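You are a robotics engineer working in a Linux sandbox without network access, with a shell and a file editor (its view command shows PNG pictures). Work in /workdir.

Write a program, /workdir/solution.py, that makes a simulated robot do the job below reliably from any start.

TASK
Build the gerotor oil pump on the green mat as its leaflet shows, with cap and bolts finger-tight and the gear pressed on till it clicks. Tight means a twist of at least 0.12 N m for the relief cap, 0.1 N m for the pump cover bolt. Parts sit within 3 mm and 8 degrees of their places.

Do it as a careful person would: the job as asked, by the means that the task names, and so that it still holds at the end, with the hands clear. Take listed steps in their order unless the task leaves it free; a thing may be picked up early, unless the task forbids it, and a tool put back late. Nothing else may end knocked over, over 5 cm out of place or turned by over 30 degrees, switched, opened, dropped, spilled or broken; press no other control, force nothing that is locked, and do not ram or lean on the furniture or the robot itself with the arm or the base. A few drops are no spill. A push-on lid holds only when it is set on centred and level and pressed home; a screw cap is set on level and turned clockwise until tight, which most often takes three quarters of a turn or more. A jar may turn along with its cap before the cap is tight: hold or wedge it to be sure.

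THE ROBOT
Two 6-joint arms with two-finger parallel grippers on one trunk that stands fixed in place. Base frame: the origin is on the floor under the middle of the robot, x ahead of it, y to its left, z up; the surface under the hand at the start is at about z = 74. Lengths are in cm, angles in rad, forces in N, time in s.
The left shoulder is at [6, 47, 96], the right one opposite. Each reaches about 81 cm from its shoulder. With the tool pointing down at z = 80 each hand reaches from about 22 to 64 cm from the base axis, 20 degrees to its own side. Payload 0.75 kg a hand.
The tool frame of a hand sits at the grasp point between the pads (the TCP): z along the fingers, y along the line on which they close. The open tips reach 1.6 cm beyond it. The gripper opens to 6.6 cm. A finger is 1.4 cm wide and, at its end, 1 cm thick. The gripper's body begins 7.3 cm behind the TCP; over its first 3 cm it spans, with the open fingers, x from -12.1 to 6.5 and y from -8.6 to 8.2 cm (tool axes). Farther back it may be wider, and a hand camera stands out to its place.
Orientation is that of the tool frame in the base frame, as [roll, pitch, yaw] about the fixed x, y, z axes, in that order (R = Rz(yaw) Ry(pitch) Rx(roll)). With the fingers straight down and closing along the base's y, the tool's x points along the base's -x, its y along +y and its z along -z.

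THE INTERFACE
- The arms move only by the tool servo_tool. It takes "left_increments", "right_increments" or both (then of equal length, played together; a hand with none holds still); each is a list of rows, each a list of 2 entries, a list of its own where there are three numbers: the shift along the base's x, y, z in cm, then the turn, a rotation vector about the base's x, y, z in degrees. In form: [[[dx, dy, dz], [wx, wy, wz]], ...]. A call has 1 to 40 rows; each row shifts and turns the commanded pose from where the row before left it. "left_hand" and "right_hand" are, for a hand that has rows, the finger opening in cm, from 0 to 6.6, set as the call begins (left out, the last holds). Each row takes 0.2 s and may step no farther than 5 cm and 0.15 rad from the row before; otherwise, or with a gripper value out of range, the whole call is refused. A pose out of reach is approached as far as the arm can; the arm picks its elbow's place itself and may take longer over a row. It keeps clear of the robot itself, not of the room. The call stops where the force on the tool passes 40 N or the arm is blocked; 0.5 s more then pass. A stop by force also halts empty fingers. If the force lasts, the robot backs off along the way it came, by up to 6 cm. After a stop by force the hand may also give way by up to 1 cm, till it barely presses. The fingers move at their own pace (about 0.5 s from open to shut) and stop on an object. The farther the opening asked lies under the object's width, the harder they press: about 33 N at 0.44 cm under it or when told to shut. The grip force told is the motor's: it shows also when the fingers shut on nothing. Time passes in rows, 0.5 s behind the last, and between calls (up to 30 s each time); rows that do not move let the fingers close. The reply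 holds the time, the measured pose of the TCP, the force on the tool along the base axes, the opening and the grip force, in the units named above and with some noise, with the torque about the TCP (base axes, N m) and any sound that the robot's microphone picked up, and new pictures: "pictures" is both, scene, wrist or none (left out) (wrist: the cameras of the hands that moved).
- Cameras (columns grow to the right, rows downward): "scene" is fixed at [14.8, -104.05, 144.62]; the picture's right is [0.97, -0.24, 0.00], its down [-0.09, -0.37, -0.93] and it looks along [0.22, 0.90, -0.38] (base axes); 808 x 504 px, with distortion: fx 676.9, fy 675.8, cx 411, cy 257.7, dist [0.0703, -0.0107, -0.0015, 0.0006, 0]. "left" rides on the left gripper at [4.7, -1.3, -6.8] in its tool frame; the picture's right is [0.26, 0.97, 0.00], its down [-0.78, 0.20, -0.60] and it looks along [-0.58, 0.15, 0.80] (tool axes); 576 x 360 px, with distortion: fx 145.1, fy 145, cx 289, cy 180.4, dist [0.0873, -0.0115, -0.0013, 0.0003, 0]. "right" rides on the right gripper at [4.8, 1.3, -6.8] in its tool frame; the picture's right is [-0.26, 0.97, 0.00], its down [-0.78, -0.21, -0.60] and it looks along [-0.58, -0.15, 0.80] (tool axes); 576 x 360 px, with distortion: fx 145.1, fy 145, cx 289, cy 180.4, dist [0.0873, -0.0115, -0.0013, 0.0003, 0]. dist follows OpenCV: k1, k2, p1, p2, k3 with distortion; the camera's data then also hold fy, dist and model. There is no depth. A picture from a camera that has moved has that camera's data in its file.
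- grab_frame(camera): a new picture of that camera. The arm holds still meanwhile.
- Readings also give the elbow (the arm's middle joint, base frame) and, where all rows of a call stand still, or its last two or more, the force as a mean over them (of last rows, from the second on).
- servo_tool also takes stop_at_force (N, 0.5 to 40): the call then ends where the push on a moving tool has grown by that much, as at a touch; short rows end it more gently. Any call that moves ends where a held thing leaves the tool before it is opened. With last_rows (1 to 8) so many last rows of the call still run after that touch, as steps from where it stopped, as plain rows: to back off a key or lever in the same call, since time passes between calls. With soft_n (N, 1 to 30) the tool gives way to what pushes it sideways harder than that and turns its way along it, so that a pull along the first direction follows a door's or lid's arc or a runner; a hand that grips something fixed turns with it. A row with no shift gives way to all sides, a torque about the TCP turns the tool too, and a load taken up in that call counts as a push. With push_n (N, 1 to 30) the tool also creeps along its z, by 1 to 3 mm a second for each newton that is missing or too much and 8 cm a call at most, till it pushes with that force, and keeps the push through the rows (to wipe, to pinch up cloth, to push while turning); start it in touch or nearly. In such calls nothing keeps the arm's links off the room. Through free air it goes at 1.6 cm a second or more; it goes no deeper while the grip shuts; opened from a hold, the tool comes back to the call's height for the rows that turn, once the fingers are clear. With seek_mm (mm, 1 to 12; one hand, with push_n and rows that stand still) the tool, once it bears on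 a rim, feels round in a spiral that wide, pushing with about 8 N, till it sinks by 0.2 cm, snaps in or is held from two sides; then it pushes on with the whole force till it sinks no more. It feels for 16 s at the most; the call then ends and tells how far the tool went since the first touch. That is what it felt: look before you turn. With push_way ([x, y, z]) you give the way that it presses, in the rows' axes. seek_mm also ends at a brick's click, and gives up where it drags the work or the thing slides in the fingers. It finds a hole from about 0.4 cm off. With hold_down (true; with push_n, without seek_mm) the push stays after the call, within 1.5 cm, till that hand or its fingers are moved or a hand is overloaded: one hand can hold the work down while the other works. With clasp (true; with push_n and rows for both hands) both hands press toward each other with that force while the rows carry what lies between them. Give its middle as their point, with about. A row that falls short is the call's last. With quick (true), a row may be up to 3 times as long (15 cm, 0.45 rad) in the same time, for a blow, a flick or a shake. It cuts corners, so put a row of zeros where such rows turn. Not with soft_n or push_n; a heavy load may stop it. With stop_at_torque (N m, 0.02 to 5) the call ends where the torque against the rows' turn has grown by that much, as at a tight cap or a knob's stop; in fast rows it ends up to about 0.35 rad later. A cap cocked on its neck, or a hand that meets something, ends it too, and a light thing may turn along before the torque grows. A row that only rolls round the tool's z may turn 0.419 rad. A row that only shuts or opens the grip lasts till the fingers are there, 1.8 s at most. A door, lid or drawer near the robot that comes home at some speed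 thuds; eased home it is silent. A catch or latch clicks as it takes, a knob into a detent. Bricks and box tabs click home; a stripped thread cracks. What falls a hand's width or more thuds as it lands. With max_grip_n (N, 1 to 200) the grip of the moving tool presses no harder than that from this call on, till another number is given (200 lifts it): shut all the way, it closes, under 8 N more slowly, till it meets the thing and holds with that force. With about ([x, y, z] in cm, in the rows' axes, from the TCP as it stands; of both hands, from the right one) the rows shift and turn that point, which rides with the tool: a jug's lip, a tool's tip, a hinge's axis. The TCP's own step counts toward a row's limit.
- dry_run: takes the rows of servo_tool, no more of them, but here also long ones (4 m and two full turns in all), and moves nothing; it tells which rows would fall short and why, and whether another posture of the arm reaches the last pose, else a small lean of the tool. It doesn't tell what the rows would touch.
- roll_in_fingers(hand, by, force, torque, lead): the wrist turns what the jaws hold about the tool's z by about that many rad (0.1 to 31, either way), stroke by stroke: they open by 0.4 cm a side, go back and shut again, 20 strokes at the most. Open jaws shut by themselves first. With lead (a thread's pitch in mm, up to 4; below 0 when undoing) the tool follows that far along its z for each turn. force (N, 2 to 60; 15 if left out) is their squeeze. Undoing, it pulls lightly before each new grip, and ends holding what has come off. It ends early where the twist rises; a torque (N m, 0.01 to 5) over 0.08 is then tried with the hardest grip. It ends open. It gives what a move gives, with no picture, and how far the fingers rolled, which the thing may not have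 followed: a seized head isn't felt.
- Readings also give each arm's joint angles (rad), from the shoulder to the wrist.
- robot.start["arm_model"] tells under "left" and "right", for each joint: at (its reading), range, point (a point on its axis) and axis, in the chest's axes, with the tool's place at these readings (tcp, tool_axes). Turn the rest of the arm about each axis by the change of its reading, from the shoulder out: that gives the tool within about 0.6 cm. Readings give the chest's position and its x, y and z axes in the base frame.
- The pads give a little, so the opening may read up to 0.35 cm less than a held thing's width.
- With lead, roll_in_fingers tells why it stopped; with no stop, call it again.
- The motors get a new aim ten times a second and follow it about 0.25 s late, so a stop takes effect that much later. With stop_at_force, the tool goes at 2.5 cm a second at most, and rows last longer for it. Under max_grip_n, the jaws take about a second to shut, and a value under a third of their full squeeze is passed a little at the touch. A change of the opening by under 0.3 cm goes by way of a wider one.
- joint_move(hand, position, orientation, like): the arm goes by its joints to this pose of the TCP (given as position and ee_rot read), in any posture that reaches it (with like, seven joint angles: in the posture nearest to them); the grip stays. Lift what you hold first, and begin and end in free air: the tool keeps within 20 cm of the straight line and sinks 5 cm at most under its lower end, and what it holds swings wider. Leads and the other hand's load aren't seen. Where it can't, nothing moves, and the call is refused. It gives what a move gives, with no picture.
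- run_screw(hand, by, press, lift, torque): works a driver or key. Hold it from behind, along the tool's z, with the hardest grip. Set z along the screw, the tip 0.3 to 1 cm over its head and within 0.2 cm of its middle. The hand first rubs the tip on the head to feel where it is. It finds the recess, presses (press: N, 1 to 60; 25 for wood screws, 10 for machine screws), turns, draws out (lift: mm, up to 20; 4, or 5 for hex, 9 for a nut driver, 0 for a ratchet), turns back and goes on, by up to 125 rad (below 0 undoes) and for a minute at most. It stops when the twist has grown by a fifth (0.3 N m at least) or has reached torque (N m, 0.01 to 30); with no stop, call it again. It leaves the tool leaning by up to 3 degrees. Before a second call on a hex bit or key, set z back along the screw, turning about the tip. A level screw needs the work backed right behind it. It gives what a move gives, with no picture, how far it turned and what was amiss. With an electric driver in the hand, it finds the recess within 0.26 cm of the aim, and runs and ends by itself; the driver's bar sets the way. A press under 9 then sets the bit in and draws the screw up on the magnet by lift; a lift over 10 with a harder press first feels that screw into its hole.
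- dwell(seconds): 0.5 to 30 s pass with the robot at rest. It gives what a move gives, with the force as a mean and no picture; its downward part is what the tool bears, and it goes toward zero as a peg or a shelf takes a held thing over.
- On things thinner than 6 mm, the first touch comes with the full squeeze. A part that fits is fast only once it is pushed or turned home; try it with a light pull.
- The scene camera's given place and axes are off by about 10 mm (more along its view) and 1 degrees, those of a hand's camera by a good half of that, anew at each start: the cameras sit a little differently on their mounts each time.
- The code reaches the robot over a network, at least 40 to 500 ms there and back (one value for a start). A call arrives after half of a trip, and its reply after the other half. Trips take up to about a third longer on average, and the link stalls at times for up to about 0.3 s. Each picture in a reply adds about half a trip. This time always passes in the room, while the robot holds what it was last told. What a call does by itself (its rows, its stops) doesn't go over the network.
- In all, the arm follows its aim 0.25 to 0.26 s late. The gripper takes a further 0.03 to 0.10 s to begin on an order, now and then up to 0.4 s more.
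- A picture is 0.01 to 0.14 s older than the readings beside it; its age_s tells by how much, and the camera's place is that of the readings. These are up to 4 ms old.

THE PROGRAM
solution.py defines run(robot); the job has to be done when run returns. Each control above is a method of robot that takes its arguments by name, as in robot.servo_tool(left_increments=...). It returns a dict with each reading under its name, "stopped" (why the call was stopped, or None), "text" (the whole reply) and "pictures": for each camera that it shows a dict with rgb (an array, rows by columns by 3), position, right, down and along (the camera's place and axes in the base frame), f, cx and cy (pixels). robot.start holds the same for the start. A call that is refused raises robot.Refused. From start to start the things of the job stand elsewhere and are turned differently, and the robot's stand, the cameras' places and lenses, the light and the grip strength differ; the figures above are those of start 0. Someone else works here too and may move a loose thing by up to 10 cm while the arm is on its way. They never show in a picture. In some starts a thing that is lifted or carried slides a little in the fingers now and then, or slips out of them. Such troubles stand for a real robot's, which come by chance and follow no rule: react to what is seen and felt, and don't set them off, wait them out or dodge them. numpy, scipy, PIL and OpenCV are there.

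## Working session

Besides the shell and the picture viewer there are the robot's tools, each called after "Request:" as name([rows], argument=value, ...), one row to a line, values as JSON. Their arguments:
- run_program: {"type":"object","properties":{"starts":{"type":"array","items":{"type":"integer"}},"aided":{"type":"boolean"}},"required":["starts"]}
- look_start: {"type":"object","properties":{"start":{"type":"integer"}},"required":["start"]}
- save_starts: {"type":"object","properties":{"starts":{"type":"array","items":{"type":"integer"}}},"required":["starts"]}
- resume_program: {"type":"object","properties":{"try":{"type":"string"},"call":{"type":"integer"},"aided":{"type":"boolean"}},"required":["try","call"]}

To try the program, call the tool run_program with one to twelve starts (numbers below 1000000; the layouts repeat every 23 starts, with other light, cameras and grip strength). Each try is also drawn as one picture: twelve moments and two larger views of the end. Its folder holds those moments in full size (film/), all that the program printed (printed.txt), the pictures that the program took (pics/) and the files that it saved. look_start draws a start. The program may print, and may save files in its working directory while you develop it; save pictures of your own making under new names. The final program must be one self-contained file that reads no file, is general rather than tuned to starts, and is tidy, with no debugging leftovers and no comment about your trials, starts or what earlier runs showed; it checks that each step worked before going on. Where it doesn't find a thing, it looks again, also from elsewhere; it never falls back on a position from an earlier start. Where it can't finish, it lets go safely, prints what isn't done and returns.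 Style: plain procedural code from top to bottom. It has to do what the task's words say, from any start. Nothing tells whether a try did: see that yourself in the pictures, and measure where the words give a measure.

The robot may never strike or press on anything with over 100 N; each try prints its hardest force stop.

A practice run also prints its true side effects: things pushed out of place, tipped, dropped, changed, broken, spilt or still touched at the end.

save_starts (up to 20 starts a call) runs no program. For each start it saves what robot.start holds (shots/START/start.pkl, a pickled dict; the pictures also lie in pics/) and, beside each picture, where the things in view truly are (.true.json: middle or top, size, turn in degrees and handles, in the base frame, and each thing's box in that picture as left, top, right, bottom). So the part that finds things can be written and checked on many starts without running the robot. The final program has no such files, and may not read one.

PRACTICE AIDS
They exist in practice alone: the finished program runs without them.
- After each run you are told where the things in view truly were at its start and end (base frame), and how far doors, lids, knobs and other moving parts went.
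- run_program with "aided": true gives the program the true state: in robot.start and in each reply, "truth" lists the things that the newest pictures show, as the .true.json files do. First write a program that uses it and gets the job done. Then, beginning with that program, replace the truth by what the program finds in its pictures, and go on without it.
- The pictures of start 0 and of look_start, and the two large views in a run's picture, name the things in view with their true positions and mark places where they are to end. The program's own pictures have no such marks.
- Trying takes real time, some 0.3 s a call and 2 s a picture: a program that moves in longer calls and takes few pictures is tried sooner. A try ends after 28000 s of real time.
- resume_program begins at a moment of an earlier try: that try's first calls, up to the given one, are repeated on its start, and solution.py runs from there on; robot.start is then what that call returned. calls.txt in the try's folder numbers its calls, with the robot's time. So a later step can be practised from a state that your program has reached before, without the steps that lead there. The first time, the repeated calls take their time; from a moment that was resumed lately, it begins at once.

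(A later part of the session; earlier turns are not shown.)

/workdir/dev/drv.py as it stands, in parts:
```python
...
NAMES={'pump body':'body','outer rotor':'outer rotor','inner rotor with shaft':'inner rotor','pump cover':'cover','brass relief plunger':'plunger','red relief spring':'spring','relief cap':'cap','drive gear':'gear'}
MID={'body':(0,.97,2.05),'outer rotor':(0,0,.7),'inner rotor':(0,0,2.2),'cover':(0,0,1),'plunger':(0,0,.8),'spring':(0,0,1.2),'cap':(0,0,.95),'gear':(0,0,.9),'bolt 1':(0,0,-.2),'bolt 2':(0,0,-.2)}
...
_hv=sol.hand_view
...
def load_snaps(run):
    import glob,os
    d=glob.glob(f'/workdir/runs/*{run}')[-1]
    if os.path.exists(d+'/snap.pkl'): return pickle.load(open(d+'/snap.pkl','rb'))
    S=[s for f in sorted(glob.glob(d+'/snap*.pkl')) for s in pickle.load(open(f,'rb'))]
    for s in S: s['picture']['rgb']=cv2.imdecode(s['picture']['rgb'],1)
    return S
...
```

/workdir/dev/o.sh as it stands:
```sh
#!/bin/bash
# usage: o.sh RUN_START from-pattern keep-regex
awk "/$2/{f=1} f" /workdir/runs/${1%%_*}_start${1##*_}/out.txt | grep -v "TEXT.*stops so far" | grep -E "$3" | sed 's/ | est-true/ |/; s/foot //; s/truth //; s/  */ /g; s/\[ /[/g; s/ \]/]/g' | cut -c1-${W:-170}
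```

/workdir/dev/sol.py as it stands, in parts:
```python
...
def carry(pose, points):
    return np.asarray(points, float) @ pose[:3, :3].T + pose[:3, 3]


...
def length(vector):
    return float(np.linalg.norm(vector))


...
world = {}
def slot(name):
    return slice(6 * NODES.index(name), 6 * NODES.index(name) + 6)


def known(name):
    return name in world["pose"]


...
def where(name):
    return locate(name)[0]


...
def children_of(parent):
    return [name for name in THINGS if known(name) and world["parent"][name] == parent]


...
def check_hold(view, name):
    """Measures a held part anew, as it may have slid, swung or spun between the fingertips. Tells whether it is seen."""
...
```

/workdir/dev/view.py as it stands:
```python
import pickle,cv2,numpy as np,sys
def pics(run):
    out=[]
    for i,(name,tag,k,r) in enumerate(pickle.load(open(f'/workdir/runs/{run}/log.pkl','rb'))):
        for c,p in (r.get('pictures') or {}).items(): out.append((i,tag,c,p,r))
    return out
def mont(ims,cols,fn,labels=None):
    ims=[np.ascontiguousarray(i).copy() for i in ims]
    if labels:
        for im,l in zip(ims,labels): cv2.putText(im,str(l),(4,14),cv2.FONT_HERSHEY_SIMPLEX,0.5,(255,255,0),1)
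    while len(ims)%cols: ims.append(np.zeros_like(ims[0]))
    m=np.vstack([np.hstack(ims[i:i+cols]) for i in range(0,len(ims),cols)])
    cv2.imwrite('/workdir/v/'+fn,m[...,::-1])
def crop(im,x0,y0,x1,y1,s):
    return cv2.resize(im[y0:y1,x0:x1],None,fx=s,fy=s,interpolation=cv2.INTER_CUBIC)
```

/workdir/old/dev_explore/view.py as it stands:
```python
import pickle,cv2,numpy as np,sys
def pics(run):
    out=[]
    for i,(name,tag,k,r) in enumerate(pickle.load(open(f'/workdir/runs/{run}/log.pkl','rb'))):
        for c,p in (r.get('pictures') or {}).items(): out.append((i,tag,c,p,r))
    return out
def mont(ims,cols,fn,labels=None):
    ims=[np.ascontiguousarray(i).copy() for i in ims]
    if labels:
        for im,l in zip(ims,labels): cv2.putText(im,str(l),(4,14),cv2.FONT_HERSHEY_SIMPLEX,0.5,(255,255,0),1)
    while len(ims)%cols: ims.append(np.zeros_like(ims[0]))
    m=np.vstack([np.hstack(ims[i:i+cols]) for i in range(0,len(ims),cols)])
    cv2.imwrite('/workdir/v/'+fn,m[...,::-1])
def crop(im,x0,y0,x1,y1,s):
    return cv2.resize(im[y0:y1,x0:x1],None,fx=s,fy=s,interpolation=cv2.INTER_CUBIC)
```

```bash
cd /workdir/dev; export OMP_NUM_THREADS=1; cat show.py; grep -E "^   truth spring" ../runs/024_start324/out.txt | tail -3 | cut -c1-100; python3 - <<'EOF'
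from drv import *
S=load_snaps('024_start324'); last=None
for i,s in enumerate(S):
    for t in s['truth'] or []:
        if 'spring' in t['name'] and i>63:
            k=(tuple(t['centre']),t['tilt'])
            if k!=last: print(i,s['call'],k,t['foot_top_z'])
            last=k
EOF
python3 show.py 024_start324 64 65 73 z
```

```text
import sys,pickle,glob
from sol import *
from view import mont
def load(run):
    import drv; return drv.load_snaps(run)
def restore(s,key='after'):
    import copy
    world.clear(); world.update(copy.deepcopy(s.get(key,s['world']))); return hand_view(s['hand'],s['picture'])
def draw(s,c=(288,130),h=(110,90),sc=2.6,key='after',dots=True):
    v=restore(s,key); cam=v['back']@inverse(where(v['hand']))
    M=np.array([[sc,0,-(c[0]-h[0])*sc],[0,sc,-(c[1]-h[1])*sc]],float)
    im=cv2.warpAffine(s['picture']['rgb'],M,(int(2*h[0]*sc),int(2*h[1]*sc)),flags=cv2.INTER_CUBIC)
    for n,col in zip(THINGS,[(255,0,0),(0,255,255),(255,0,255),(255,128,0),(0,0,255),(255,0,255),(0,90,255),(0,0,255),(0,0,255),(0,255,255),(0,255,255)]):
        if known(n) and dots:
            for p in outline_in(v,cam@where(n),edges_of(v,n))['pixels']:
                q=M@np.r_[p,1]; cv2.circle(im,(int(q[0]*16),int(q[1]*16)),10,col,-1,cv2.LINE_AA,4)
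    return im
if __name__=='__main__':
    S=load(sys.argv[1]); ids=[int(a) for a in sys.argv[2].split(',')]; mode=sys.argv[3] if len(sys.argv)>3 else ''
    k={}
    if 'f' in mode: k=dict(c=(288,180),h=(288,180),sc=1)
    if 'w' in mode: k=dict(c=(288,110),h=(200,110),sc=1.5)
    if 'z' in mode: k=dict(c=(288,140),h=(55,50),sc=4.4)
    mont([draw(S[i],dots='n' not in mode,key='world' if 'b' in mode else 'after',**k) for i in ids],min(len(ids),3 if 'z' in mode else 2),'a.png',ids)
   truth spring [43.8, 10.8, 81.9] yaw -84.0 tilt 2 foot [80.6, 83.1] | est-true [ 0.72 -0.32 -0.48]
   truth spring [43.6, 10.6, 79.3] yaw -86.0 tilt 5 foot [78.0, 80.5] | est-true [ 0.85 -0.41 -0.64]
   truth spring [44.3, 10.2, 78.7] yaw -99.0 tilt 52 foot [77.3, 80.0] | est-true [ 0.11  0.27 -1.3 
64 265 ((43.7, 10.8, 80.2), 1) [79.0, 81.4]
65 274 ((44.3, 10.2, 78.7), 52) [77.3, 80.0]
73 299 ((44.3, 10.3, 78.6), 87) [77.8, 79.4]
74 303 ((44.3, 10.3, 78.6), 86) [77.8, 79.5]
76 311 ((44.2, 10.3, 78.6), 90) [77.9, 79.4]
78 319 ((44.3, 10.3, 78.6), 84) [77.7, 79.5]
80 327 ((44.3, 10.3, 78.6), 87) [77.8, 79.4]
93 387 ((44.3, 10.3, 78.6), 90) [77.9, 79.4]
94 391 ((44.3, 10.3, 78.6), 80) [77.6, 79.6]
96 400 ((44.3, 10.2, 78.6), 76) [77.6, 79.6]
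98 409 ((44.4, 10.4, 78.6), 84) [77.9, 79.3]
100 420 ((44.2, 10.5, 78.6), 90) [78.1, 79.2]
104 437 ((44.3, 10.3, 78.6), 86) [78.0, 79.2]
115 487 ((44.3, 10.3, 78.7), 94) [78.0, 79.3]
116 490 ((44.2, 10.3, 78.6), 90) [78.1, 79.2]
120 506 ((44.1, 10.4, 78.6), 90) [78.1, 79.2]
122 514 ((44.2, 10.3, 78.6), 90) [78.1, 79.2]
126 534 ((44.1, 10.3, 78.6), 90) [78.1, 79.2]
137 586 ((44.2, 10.3, 78.7), 94) [78.0, 79.3]
138 592 ((44.3, 10.2, 78.7), 103) [77.9, 79.5]
139 597 ((44.2, 10.1, 78.7), 103) [77.9, 79.5]
140 602 ((44.2, 10.1, 78.6), 87) [78.0, 79.2]
143 615 ((44.2, 10.2, 78.6), 90) [78.1, 79.2]
145 625 ((44.2, 10.2, 78.6), 88) [78.0, 79.2]
149 642 ((44.2, 10.2, 78.6), 86) [78.0, 79.2]
152 658 ((44.2, 10.2, 78.6), 88) [78.0, 79.2]
163 706 ((44.2, 10.2, 78.7), 94) [78.0, 79.3]
164 710 ((44.2, 10.2, 78.6), 88) [78.0, 79.2]
168 726 ((44.2, 10.3, 78.6), 90) [78.1, 79.2]
172 746 ((44.1, 10.3, 78.6), 90) [78.1, 79.2]
174 755 ((44.1, 10.2, 78.6), 90) [78.1, 79.2]
185 803 ((44.2, 10.2, 78.7), 93) [78.1, 79.3]
186 807 ((44.1, 10.2, 78.6), 90) [78.1, 79.2]
190 825 ((44.4, 10.4, 78.6), 84) [77.9, 79.3]
192 836 ((44.3, 10.4, 78.6), 88) [78.1, 79.2]
194 846 ((44.3, 10.4, 78.6), 87) [78.0, 79.2]
205 890 ((44.3, 10.3, 78.7), 94) [78.0, 79.3]
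206 894 ((44.3, 10.3, 78.6), 87) [78.0, 79.2]
209 909 ((44.3, 10.4, 78.6), 87) [78.0, 79.2]
211 919 ((44.3, 10.4, 78.6), 88) [78.0, 79.2]
217 947 ((44.3, 10.2, 78.6), 77) [77.8, 79.4]
228 996 ((44.4, 10.2, 78.7), 95) [78.0, 79.3]
229 1000 ((44.3, 10.2, 78.6), 87) [78.0, 79.2]
230 1006 ((44.2, 10.2, 78.6), 84) [77.9, 79.3]
232 1014 ((44.2, 10.2, 78.6), 85) [78.0, 79.3]
233 1020 ((44.2, 10.2, 78.7), 98) [78.0, 79.4]
234 1024 ((44.1, 10.2, 78.6), 90) [78.1, 79.2]
236 1035 ((44.2, 10.2, 78.6), 88) [78.1, 79.2]
238 1043 ((44.1, 10.2, 78.6), 89) [78.1, 79.2]
239 1048 ((44.1, 10.1, 78.6), 89) [78.1, 79.2]
250 1092 ((44.2, 10.1, 78.7), 100) [77.9, 79.4]
251 1096 ((44.1, 10.2, 78.6), 88) [78.0, 79.2]
253 1104 ((44.1, 10.1, 78.6), 88) [78.0, 79.2]
255 1113 ((44.1, 10.1, 78.6), 85) [78.0, 79.3]
257 1124 ((44.3, 9.9, 78.7), 106) [77.8, 79.6]
258 1129 ((44.6, 5.3, 74.5), 90) [73.8, 75.3]
```

View /workdir/v/a.png

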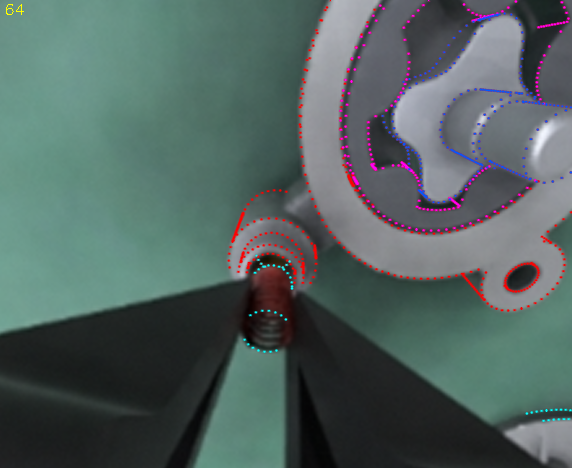

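```bash
cd /workdir; W=170 dev/o.sh 024_526 "^# fit bolt 2" "." | grep -v " pic " | head -32; echo ======; W=170 dev/o.sh 024_477 "^# fit cap" "." | grep -v " pic " | head -26
```

```text
# fit bolt 2 @965
# pick left bolt 2 [0.2 0. 2.3]t0 @965
 lowered 0.03 miss [-0.01 -0.06] p 0.0
 in hand bolt 2 [-0.23 0.04 2.9] axis [0. -0.01 -1.] w 1.16
 bolt 2 [32.7, 1.3, 79.4] yaw -90.0 tilt 1 [78.0, 80.7] | [0.13 -1.07 -0.69] yaw -0.7 lean 0.6 
 in hand bolt 2 [-0.23 0.04 2.9] axis [0. -0.01 -1.] w 1.16
 bolt 2 [32.7, 1.3, 79.4] yaw -90.0 tilt 1 [78.0, 80.7] | [0.13 -1.07 -0.69] yaw -0.7 lean 0.6 
# insert bolt 2 @980
 in hand bolt 2 [-0.19 0.04 2.87] axis [0. -0. -1.] w 1.16
 bolt 2 [41.7, 18.4, 81.2] yaw 59.0 tilt 1 [79.9, 82.5] | [0.39 -0.4 -0.62] yaw -0.8 lean 0.3 
 lowered 0.30 miss [-0.13 0.08] p 4.3
 bolt 2 [41.9, 18.4, 78.8] yaw 58.0 tilt 1 [77.5, 80.1] | [0.25 -0.46 -0.6] yaw 0.1 lean 0.5 
 body [42.4, 13.8, 76.0] yaw 109.0 tilt 0 [74.0, 78.1] | [0.19 -0.73 0.07] yaw -1.0 lean 0.1 
 TEXT 996 heard: thud
 TEXT 997 heard: thud
# check_home bolt 2 @998
 seated False [4.9 0. 4.2] lean 0 yaw -20
 bolt 2 [-1.6, 137.7, 0.9] yaw -78.0 tilt 102 [-0.5, 2.3] | [43.7 -119.74 77.12] yaw 135.9 lean 0.1 
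 body [42.4, 13.8, 76.0] yaw 109.0 tilt 0 [74.0, 78.1] | [0.29 -0.8 0.07] yaw -1.1 lean 0.1 
Trouble: the bolt 2 is not seen in its seat @1009
 at fit
# back_off @1009
# regain bolt 2 @1013
# check_home bolt 2 0.20 @1016
 seated False [4.9 0. 4.2] lean 0 yaw -20
 bolt 2 [-1.6, 137.7, 0.9] yaw -78.0 tilt 102 [-0.5, 2.3] | [43.69 -119.73 77.12] yaw 135.9 lean 0.1 
 body [42.4, 13.8, 76.0] yaw 109.0 tilt 0 [74.0, 78.1] | [0.28 -0.79 0.07] yaw -1.1 lean 0.1 
 regained bolt 2 None [42.02 17.91 74.]
 bolt 2 [-1.6, 137.7, 0.9] yaw -78.0 tilt 102 [-0.5, 2.3] | [43.62 -119.79 72.9] yaw 135.8 lean 0.0 
 body [42.4, 13.8, 76.0] yaw 109.0 tilt 0 [74.0, 78.1] | [0.28 -0.79 0.07] yaw -1.1 lean 0.1 
# inspect bolt 2 @1028
 spot bolt 2
======
# fit cap @372
# inspect cap @372
 spot cap 0.86[42.3 -18.7 74.]t0
 cap [42.6, -19.4, 74.9] yaw -27.0 tilt 0 [74.0, 75.9] | [-0.27 0.73 0.05] yaw 1.0 lean 0.0 
# pick right cap [0.2 0. 2.6]t0 @375
 lowered -0.08 miss [0.05 -0.03] p 0.0
 in hand cap [0.2 -0.01 2.53] axis [-0. 0. -1.] w 2.09
 cap [42.8, -19.2, 78.8] yaw -27.0 tilt 1 [77.8, 79.7] | [-0.3 0.7 -0.04] yaw 0.6 lean 0.6 
 in hand cap [0.2 -0.01 2.53] axis [-0. 0. -1.] w 2.09
 cap [42.8, -19.2, 78.8] yaw -27.0 tilt 1 [77.8, 79.7] | [-0.3 0.7 -0.04] yaw 0.6 lean 0.6 
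# insert cap @390
 in hand cap [0.2 -0.02 2.59] axis [-0.01 -0. -1.] w 2.09
 cap [46.8, -24.5, 81.7] yaw -127.0 tilt 0 [80.7, 82.7] | [-0.23 0.75 -0.03] yaw 0.2 lean 0.3 
 lowered 0.26 miss [-0.18 -0.15] p 4.0
 cap [47.0, -24.4, 79.0] yaw -128.0 tilt 1 [78.1, 80.0] | [-0.15 0.65 -0.03] yaw 1.1 lean 0.4 
 body [50.9, -22.0, 76.0] yaw 122.0 tilt 0 [74.0, 78.1] | [-0.16 0.76 0.06] yaw 1.3 lean 0.2 
# check_home cap @407
 seated False [0. 5.83 3.85] lean 0 yaw 140
 cap [48.7, -21.6, 77.9] yaw 8.0 tilt 91 [76.7, 79.1] | [-2.06 -2.16 0.91] yaw -134.8 lean 0.2 
 body [50.9, -22.0, 76.0] yaw 122.0 tilt 0 [74.0, 78.1] | [-0.19 0.9 0.06] yaw 1.2 lean 0.2 
Trouble: the cap is not seen in its seat @417
 at fit
# back_off @417
# regain cap @421
# check_home cap 0.20 @424
 seated False [0. 5.83 3.85] lean 0 yaw 140
```

```bash
cd /workdir/dev; export OMP_NUM_THREADS=1 OPENBLAS_NUM_THREADS=1; cat > t_inhand.py <<'EOF'
"""in-hand estimate against truth (relative to other things' mean error) for each picture with a held part"""
from drv import *
import drv,glob,collections
def base_err(s):
    E=[]
    for t in s['truth'] or []:
        n=NAMES.get(t['name'])
        if n and known(n) and world['parent'][n] is None and t['tilt']<3: E.append((length(np.array(t['centre'])-where(s['hand'])[:3,3]),carry(where(n),MID[n])-t['centre']))
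    return min(E,key=lambda e:e[0])[1] if E else np.full(3,np.nan)
def true_of(s,n):
    c=[t for t in s['truth'] or [] if NAMES.get(t['name'])==n or (t['name']=='pump cover bolt' and 'bolt' in n)]
    return min(c,key=lambda t:length(where(n)[:3,3]-t['centre'])) if c else None
if __name__=='__main__':
  run=sys.argv[1]; S=load_snaps(run)
  for i in map(int,sys.argv[2:]):
    s=S[i]; h=s['hand']
    for key in ('world','after'):
        world.clear(); world.update(copy.deepcopy(s[key])); held=children_of(h)
        for n in held: print(i,key,n,world['pose'][n][:3,3],'sd',np.sqrt(np.diag(world['spread'][slot(n),slot(n)]))[:3])
    world.clear(); world.update(copy.deepcopy(s['world'])); v=drv._hv(h,s['picture'])
    for n in held: ok=check_hold(v,n); print('   replay',ok,world['pose'][n][:3,3],[x.split(':')[1] for x in v['log']])
EOF
grep -n -A8 "^# pick left bolt 2" ../runs/024_start526/out.txt | grep " pic " | cut -c1-150; python3 t_inhand.py 024_start324 61 62 63;  python3 t_inhand.py 024_start526 $(grep -A8 "^# pick left bolt 2" ../runs/024_start526/out.txt | grep " pic " | tail -2 | awk '{print $2}')
```

```text
595-  pic 183 call 968 left gear:0.59/261/0 body:0.50/442/1 bolt 2:0.71/39/0 rack:0.79/188/0 cover:0.55/138/1 bolt 1:0.71/57/1 cap:0.63/126/0
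596-  pic 184 call 970 left gear:0.55/219/0 body:0.52/381/1 bolt 2:0.64/46/0 rack:0.77/182/0 cover:0.62/110/0 bolt 1:0.67/68/0 cap:0.57/92/0
598-  pic 185 call 974 left gear:0.51/213/0 body:0.52/327/0 bolt 2:0.58/53/0 rack:0.75/174/0 bolt 1:0.62/71/0 cover:0.61/95/0 cap:0.56/57/0
599-  pic 186 call 976 left gear:0.52/212/0 body:0.53/327/0 rack:0.81/121/0 bolt 2:0.67/27/1 bolt 1:0.66/72/0 cover:0.62/95/0 cap:0.51/58/0
600-  pic 187 call 980 left 
61 world spring [ 0.16 -0.    2.93] sd [0.04 0.04 0.03]
61 after spring [ 0.16 -0.02  2.94] sd [0.02 0.02 0.02]
   replay True [ 0.15 -0.02  2.95] ['0.60/16/0', '0.60/16/0']
62 world spring [ 0.16 -0.02  2.94] sd [0.02 0.02 0.02]
62 after spring [ 0.16 -0.02  2.94] sd [0.02 0.02 0.02]
   replay True [-0.08  0.03  3.33] ['0.49/27/0', '0.63/24/2', '0.67/26/7', '0.52/26/4', '0.67/26/5', '0.67/28/2', '0.47/43/8', '0.61/26/10', '0.56/20/3', '0.51/43/6', '0.67/26/5']
63 world spring [-0.08  0.03  3.33] sd [0.05 0.04 0.13]
63 after spring [-0.08  0.03  3.33] sd [0.05 0.04 0.13]
   replay True [-0.11  0.04  3.39] ['0.68/26/0', '0.68/26/0']
186 world bolt 2 [0.17 0.   2.33] sd [0.04 0.04 0.03]
186 after bolt 2 [0.13 0.01 2.33] sd [0.02 0.02 0.02]
   replay True [0.14 0.   2.29] ['0.67/27/1', '0.67/27/1']
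187 world bolt 2 [0.13 0.01 2.33] sd [0.02 0.02 0.02]
187 after bolt 2 [0.13 0.01 2.33] sd [0.02 0.02 0.02]
   replay True [-0.23  0.04  2.9 ] ['0.50/34/0', '0.59/33/1', '0.40/25/3', '0.49/43/0', '0.61/33/3', '0.45/24/6', '0.48/41/2', '0.65/34/9', '0.45/21/7', '0.43/42/6', '0.65/34/9']
```

```bash
cd /workdir; ls; wc -l src/*.py; ls runs | tail -40
```

```text
build.py
dev
old
pics
runs
shots
solution.py
src
start0
tools_show.py
v
    79 src/s1_geom.py
   123 src/s2_shape.py
    92 src/s3_parts.py
   164 src/s4_fit.py
   219 src/s5_world.py
   196 src/s6_move.py
   360 src/s7_plan.py
   370 src/s8_find.py
   237 src/s9_job.py
   276 src/s9z_run.py
  2116 total
019_start13
019_start6
019_start7
020_start12
020_start13
020_start26
020_start42
020_start52
020_start6
020_start7
020_start98
021_start6
022_start107
022_start122
022_start141
022_start157
022_start171
022_start184
022_start212
022_start228
022_start252
022_start269
022_start288
022_start52
023_start141
023_start157
023_start171
023_start269
024_start212
024_start288
024_start300
024_start324
024_start349
024_start376
024_start400
024_start425
024_start451
024_start477
024_start501
024_start526
```

```bash
cd /workdir; cat src/s9_job.py
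```

```text
# ---------------------------------------------------------------- handling a part

# The height on the body at which a part begins to enter, how far it is led in, and how far will do.
ENTRIES = {"outer rotor": (BODY_TOP, 0.55, 0.3), "inner rotor": (BODY_TOP, 1.4, 1.05), "plunger": (NECK_TOP, 0.6, 0.3),
           "spring": (NECK_TOP, 1.1, 0.5), "cap": (NECK_TOP + 0.5, 0.85, 0.3), "cover": (POCKET_FLOOR + SHAFT_TOP, 4.15, 3.75),
           "bolt": (BODY_TOP + PLATE + 1.5, 0.8, 0.4), "gear": (POCKET_FLOOR + SHAFT_TOP, 1.9, 1.2)}


def expect(hand, name, shift):
    """Measures a thing that may have moved a little since it was last seen. Gives all the things that are seen."""
    doubt(name, [shift, shift, 0, 0, 0, shift / 6], LEVEL)
    seen = look(hand)
    if name not in seen:
        raise RuntimeError(f"the {name} is not where it was")
    return seen


def withdraw(hand, heights=(0.8, 4), pace=0.8):
    start = where(hand)
    for height in heights:
        move(hand, raised(hand, start, height), pace=pace)


def check_hold(view, name):
    """Measures a held part anew, as it may have slid, swung or spun between the fingertips. Tells whether it is seen."""
    tool, turns = where(view["hand"]), name in ("body", "cover", "inner rotor", "cap")
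    droop = 0.03 if name in ("body", "cover") else 0.008
    doubt(name, [0.02, 0.02, 0.12, droop, droop, 0.04 if turns else 0.01], LEVEL)
    if match(view, name)["score"] > 0.52 and measure(view, name):
        return True
    doubt(name, [0.15, 0.02, 0.2, 0.01, 0.06, 0.01], tool)
    slips = np.array([(slide, swing, spin) for slide in np.arange(0, 3.6 if name == "inner rotor" else 1.1, 0.5)
                      for swing in (0, -0.22, 0.22) for spin in (0, -0.13, 0.13, -0.26, 0.26)[:1 + 4 * turns]])
    pose, down = frame(-TIP) @ world["pose"][name], -tool[2, :3]
    steps = [inverse(pose) @ frame(slide * down, turn(spin * down) @ turn((0, swing, 0))) @ pose for slide, swing, spin in slips]
    return measure_among(view, name, steps, (slips != 0) @ (0.03, 0.08, 0.02))


def pick(hand, name, grip):
    def goal(height):
        return raised(hand, where(name) @ grip, height)
    tall = top_of(name)[2] - carry(goal(0), TIP)[2]
    world["astray"].add(name)
    world["failed"].append(goal(0))
    call_on(hand)
    travel(hand, goal(tall + 2.5), opening_for(name))
    expect(hand, name, 0.15)
    move(hand, goal(min(tall, 1.3) + 0.6), pace=1)
    expect(hand, name, 0.03)
    settle(hand, goal(min(tall, 1.3) + 0.6), tolerance=0.1)
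    if lower(hand, goal(0)) > 0.35:
        raise RuntimeError(f"the fingers met something on their way to the {name}")
    press(hand, 0)
    look(hand)
    pause(hand, 3, 0)
    width = HOLDS[kind_of(name)][1]
    if not 0.85 * width - 0.35 < world[hand]["opening"] < width + 0.45:
        raise RuntimeError(f"the fingers did not get the {name}")
    drag = min(drags_for(hand, name, where(hand)), free_run(hand, name))
    attach(name, hand)
    pose = world["pose"][name]
    displace(name, inverse(pose) @ frame((0, -carry(pose @ grip, TIP)[1], 0)) @ pose)
    doubt(name, [0.04, 0.04, 0.02, 0.005, 0.005, 0.05], where(hand))
    look(hand)
    if drag > 0.3:
        move(hand, frame(drag * inward(hand, name)) @ where(hand), pace=0.7, free=False)
    world[hand]["sag"] = world[hand]["sag"] + 14 * MASSES.get(name, 0) * rates_at(hand, pose[:3, 3])[2] / STIFFNESS
    withdraw(hand, (0.6, 1.8, 3.2) if name in RACK_HOLES else (1.2, 3.5))
    world["failed"].pop()
    check_hold(picture_by(hand), name)





def let_go(hand, name, parent, pose):
    """Opens the fingers and draws back. The part is taken to come to rest at a pose on the parent."""
    press(hand, 0)
    if parent is None:
        stand(name, pose, (0.3, 0.1), 0.002 + 0.05 * lying(pose))
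    else:
        set_node(name, parent, pose, [0.04, 0.04, 0.15, 0.01, 0.01, 0.06])
    pause(hand, 3, world[hand]["opening"] + 1.3)
    withdraw(hand)


def put(hand, name, place):
    def goal(height):
        return raised(hand, place @ inverse(world["pose"][name]), height)
    travel(hand, goal(2))
    view = picture_by(hand)
    check_hold(view, name)
    measure_all(view)
    if lower(hand, goal(-0.3)) > 0.9:
        raise RuntimeError(f"the {name} met something as it was set down")
    let_go(hand, name, None, frame((*where(name)[:2, 3], place[2, 3]), place))
    if name in look(hand) and can_stand(name):
        world["astray"].discard(name)


def set_down(hand, name):
    """Puts a held part on the best free place that the hand can reach with the grip that it has."""
    places, costs = free_places(name)
    index = best_place(hand, name, inverse(world["pose"][name]), places, costs)[1]
    if index is None:
        raise RuntimeError(f"there is no room to set the {name} down")
    put(hand, name, places[index])


def shift(name, plan):
    _, hand, grip, place = plan
    pick(hand, name, grip)
    put(hand, name, place)


def clear_away(names, keep_clear):
    """Moves one of these parts to a place clear of the given points: the first that can be moved and has been the least."""
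    for name in sorted(names, key=world["cleared"].count):
        inspect(name)
        plan = best_shift(name, keep_clear)
        if plan[1]:
            world["cleared"].append(name)
            return shift(name, plan)
    raise RuntimeError("there is no way to make room")


def make_room(name):
    """Moves a neighbour away from a part that can't be brought any nearer."""
    lane = lane_of(min(HANDS, key=lambda hand: from_shoulder(hand, where(name)[:3, 3])[0]), name, 10)
    clear_away(loose_near(lane, 8, name), widened(lane[::4], 3))


def place_body():
    """Sees to it that the body stands on the mat where the main hand can work on it from straight above."""
    bother = 1.5
    for _ in range(10):
        inspect("body")
        _, site, in_the_way = best_site(world["main"], bother)
        stays, present = length(gap(site, where("body"))) < 0.01, site_costs(world["main"], where("body")[None])
        lane = points_on(["body"]) if stays else lane_of(world["main"], "body")
        in_the_way += loose_near(lane, 1.3, "body")
        plan = None if in_the_way or stays else best_shift("body")
        helps = plan and plan[1] and site_costs(world["main"], plan[3][None]) < max(2, present - 0.4)
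        if helps:
            site = plan[3]
        elif plan and present < 12:
            stays, site = True, where("body")
        in_the_way = in_the_way or hemmed_in(site)
        if in_the_way:
            clear_away(in_the_way, np.vstack([widened(pump_at(site), 1.5), lane]))
        elif stays:
            return
        elif helps:
            shift("body", plan)
            bother += 1
        else:
            make_room("body")
    raise RuntimeError("the body could not be brought within reach")


def fetch(name):
    """Gets a part into the main hand, by way of a nearer place on the mat where that makes it easier to fit."""
    hand = world["main"]
    for _ in range(6):
        if world["parent"][name] is None:
            inspect(name)
        grips = grips_of(name, where(name))
        cost, index = best_grip(hand, name, grips, fitting_costs(name, grips))
        plan = best_shift(name) if cost > 2.5 else (np.inf, None, None, None)
        if index is not None and cost < plan[0] + 0.5:
            return pick(hand, name, grips[index])
        if plan[1] and (length(gap(plan[3], where(name))) > 1.5 or lying(where(name))):
            shift(name, plan)
        else:
            make_room(name)
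    raise RuntimeError(f"the {name} could not be brought within reach")


def choose_seat(hand, name):
    """The way to turn the held part on the body that suits the arm and leaves the body in the camera's sight."""
    seats, (entry, depth, _) = seats_of(name), ENTRIES[kind_of(name)]
    tools = where("body") @ frame(UP * (entry - depth + 0.3 - SEATS[name][2])) @ seats @ inverse(world["pose"][name])
    outward = where("body")[:3, :3] @ (*SEATS[name][:2], 0) / 5
    boxes = np.delete(gripper_boxes(opening_for(name)), [0, 4], axis=0)
    index = best_of(hand, tools, 0.3 + 0.3 * tools[:, :3, 0] @ outward, boxes, obstacles())[1]
    if index is None:
        raise RuntimeError(f"the {name} is held in a way in which it can't be fitted")
    return seats[index]


def insert(name):
    """Leads the held part into its seat, and tries again, a little to the side, where it bears on a rim."""
    hand, (entry, depth, enough) = world["main"], ENTRIES[kind_of(name)]
    chosen, offset, height = choose_seat(hand, name), np.zeros(3), entry

    def seat():
        return min(seats_of(name), key=lambda pose: length(gap(pose, chosen)))

    def goal(level):
        place = seat()
        if kind_of(name) == "bolt":
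            holes = carry(world["pose"]["cover"], [(-EAR, 0, PLATE), (EAR, 0, PLATE)])
            place[:2, 3] += 0.7 * (holes[np.argmax(holes @ place[:3, 3])] - place[:3, 3])[:2]
        return where("body") @ frame(offset + UP * (level - place[2, 3])) @ place @ inverse(world["pose"][name])

    def foot():
        return carry(world["pose"][name], UP * shape_of(name)["bounds"][0, 2])
    travel(hand, raised(hand, goal(entry), 2))
    view = picture_by(hand)
    held = check_hold(view, name)
    doubt("body", [0.25, 0.25, 0, 0, 0, 0.04])
    if "body" not in measure_all(view):
        travel(hand, raised(hand, goal(entry) @ frame((-4, 0, 0)), 2))
        expect(hand, "body", 0.05)
        travel(hand, raised(hand, goal(entry), 2))
    move(hand, goal(entry + 0.5), pace=0.8)
    for attempt in range(5):
        for _ in range(3):
            settle(hand, goal(height + 0.4), foot())
            held |= name in expect(hand, "body", 0.02)
            if length(miss_of(hand, goal(height), foot())[:2]) < 0.07:
                break
        if not held:
            break
        height = entry - depth + lower(hand, goal(entry - depth), foot())
        if entry - height > enough:
            return seat()
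        move(hand, goal(height + 0.6), pace=0.5)
        held = check_hold(picture_by(hand), name)
        doubt("body", [0.1, 0.1, 0, 0, 0, 0.02])
        if name == "inner rotor":
            doubt("outer rotor", [0, 0, 0, 0, 0, 0.05])
        offset = 0.08 * np.sqrt(attempt) * heading(2.4 * attempt)
    if not held:
        withdraw(hand)
        set_down(hand, name)
    raise RuntimeError(f"the {name} did not go in" if held else f"the {name} was not seen to sit well in the fingers")
```

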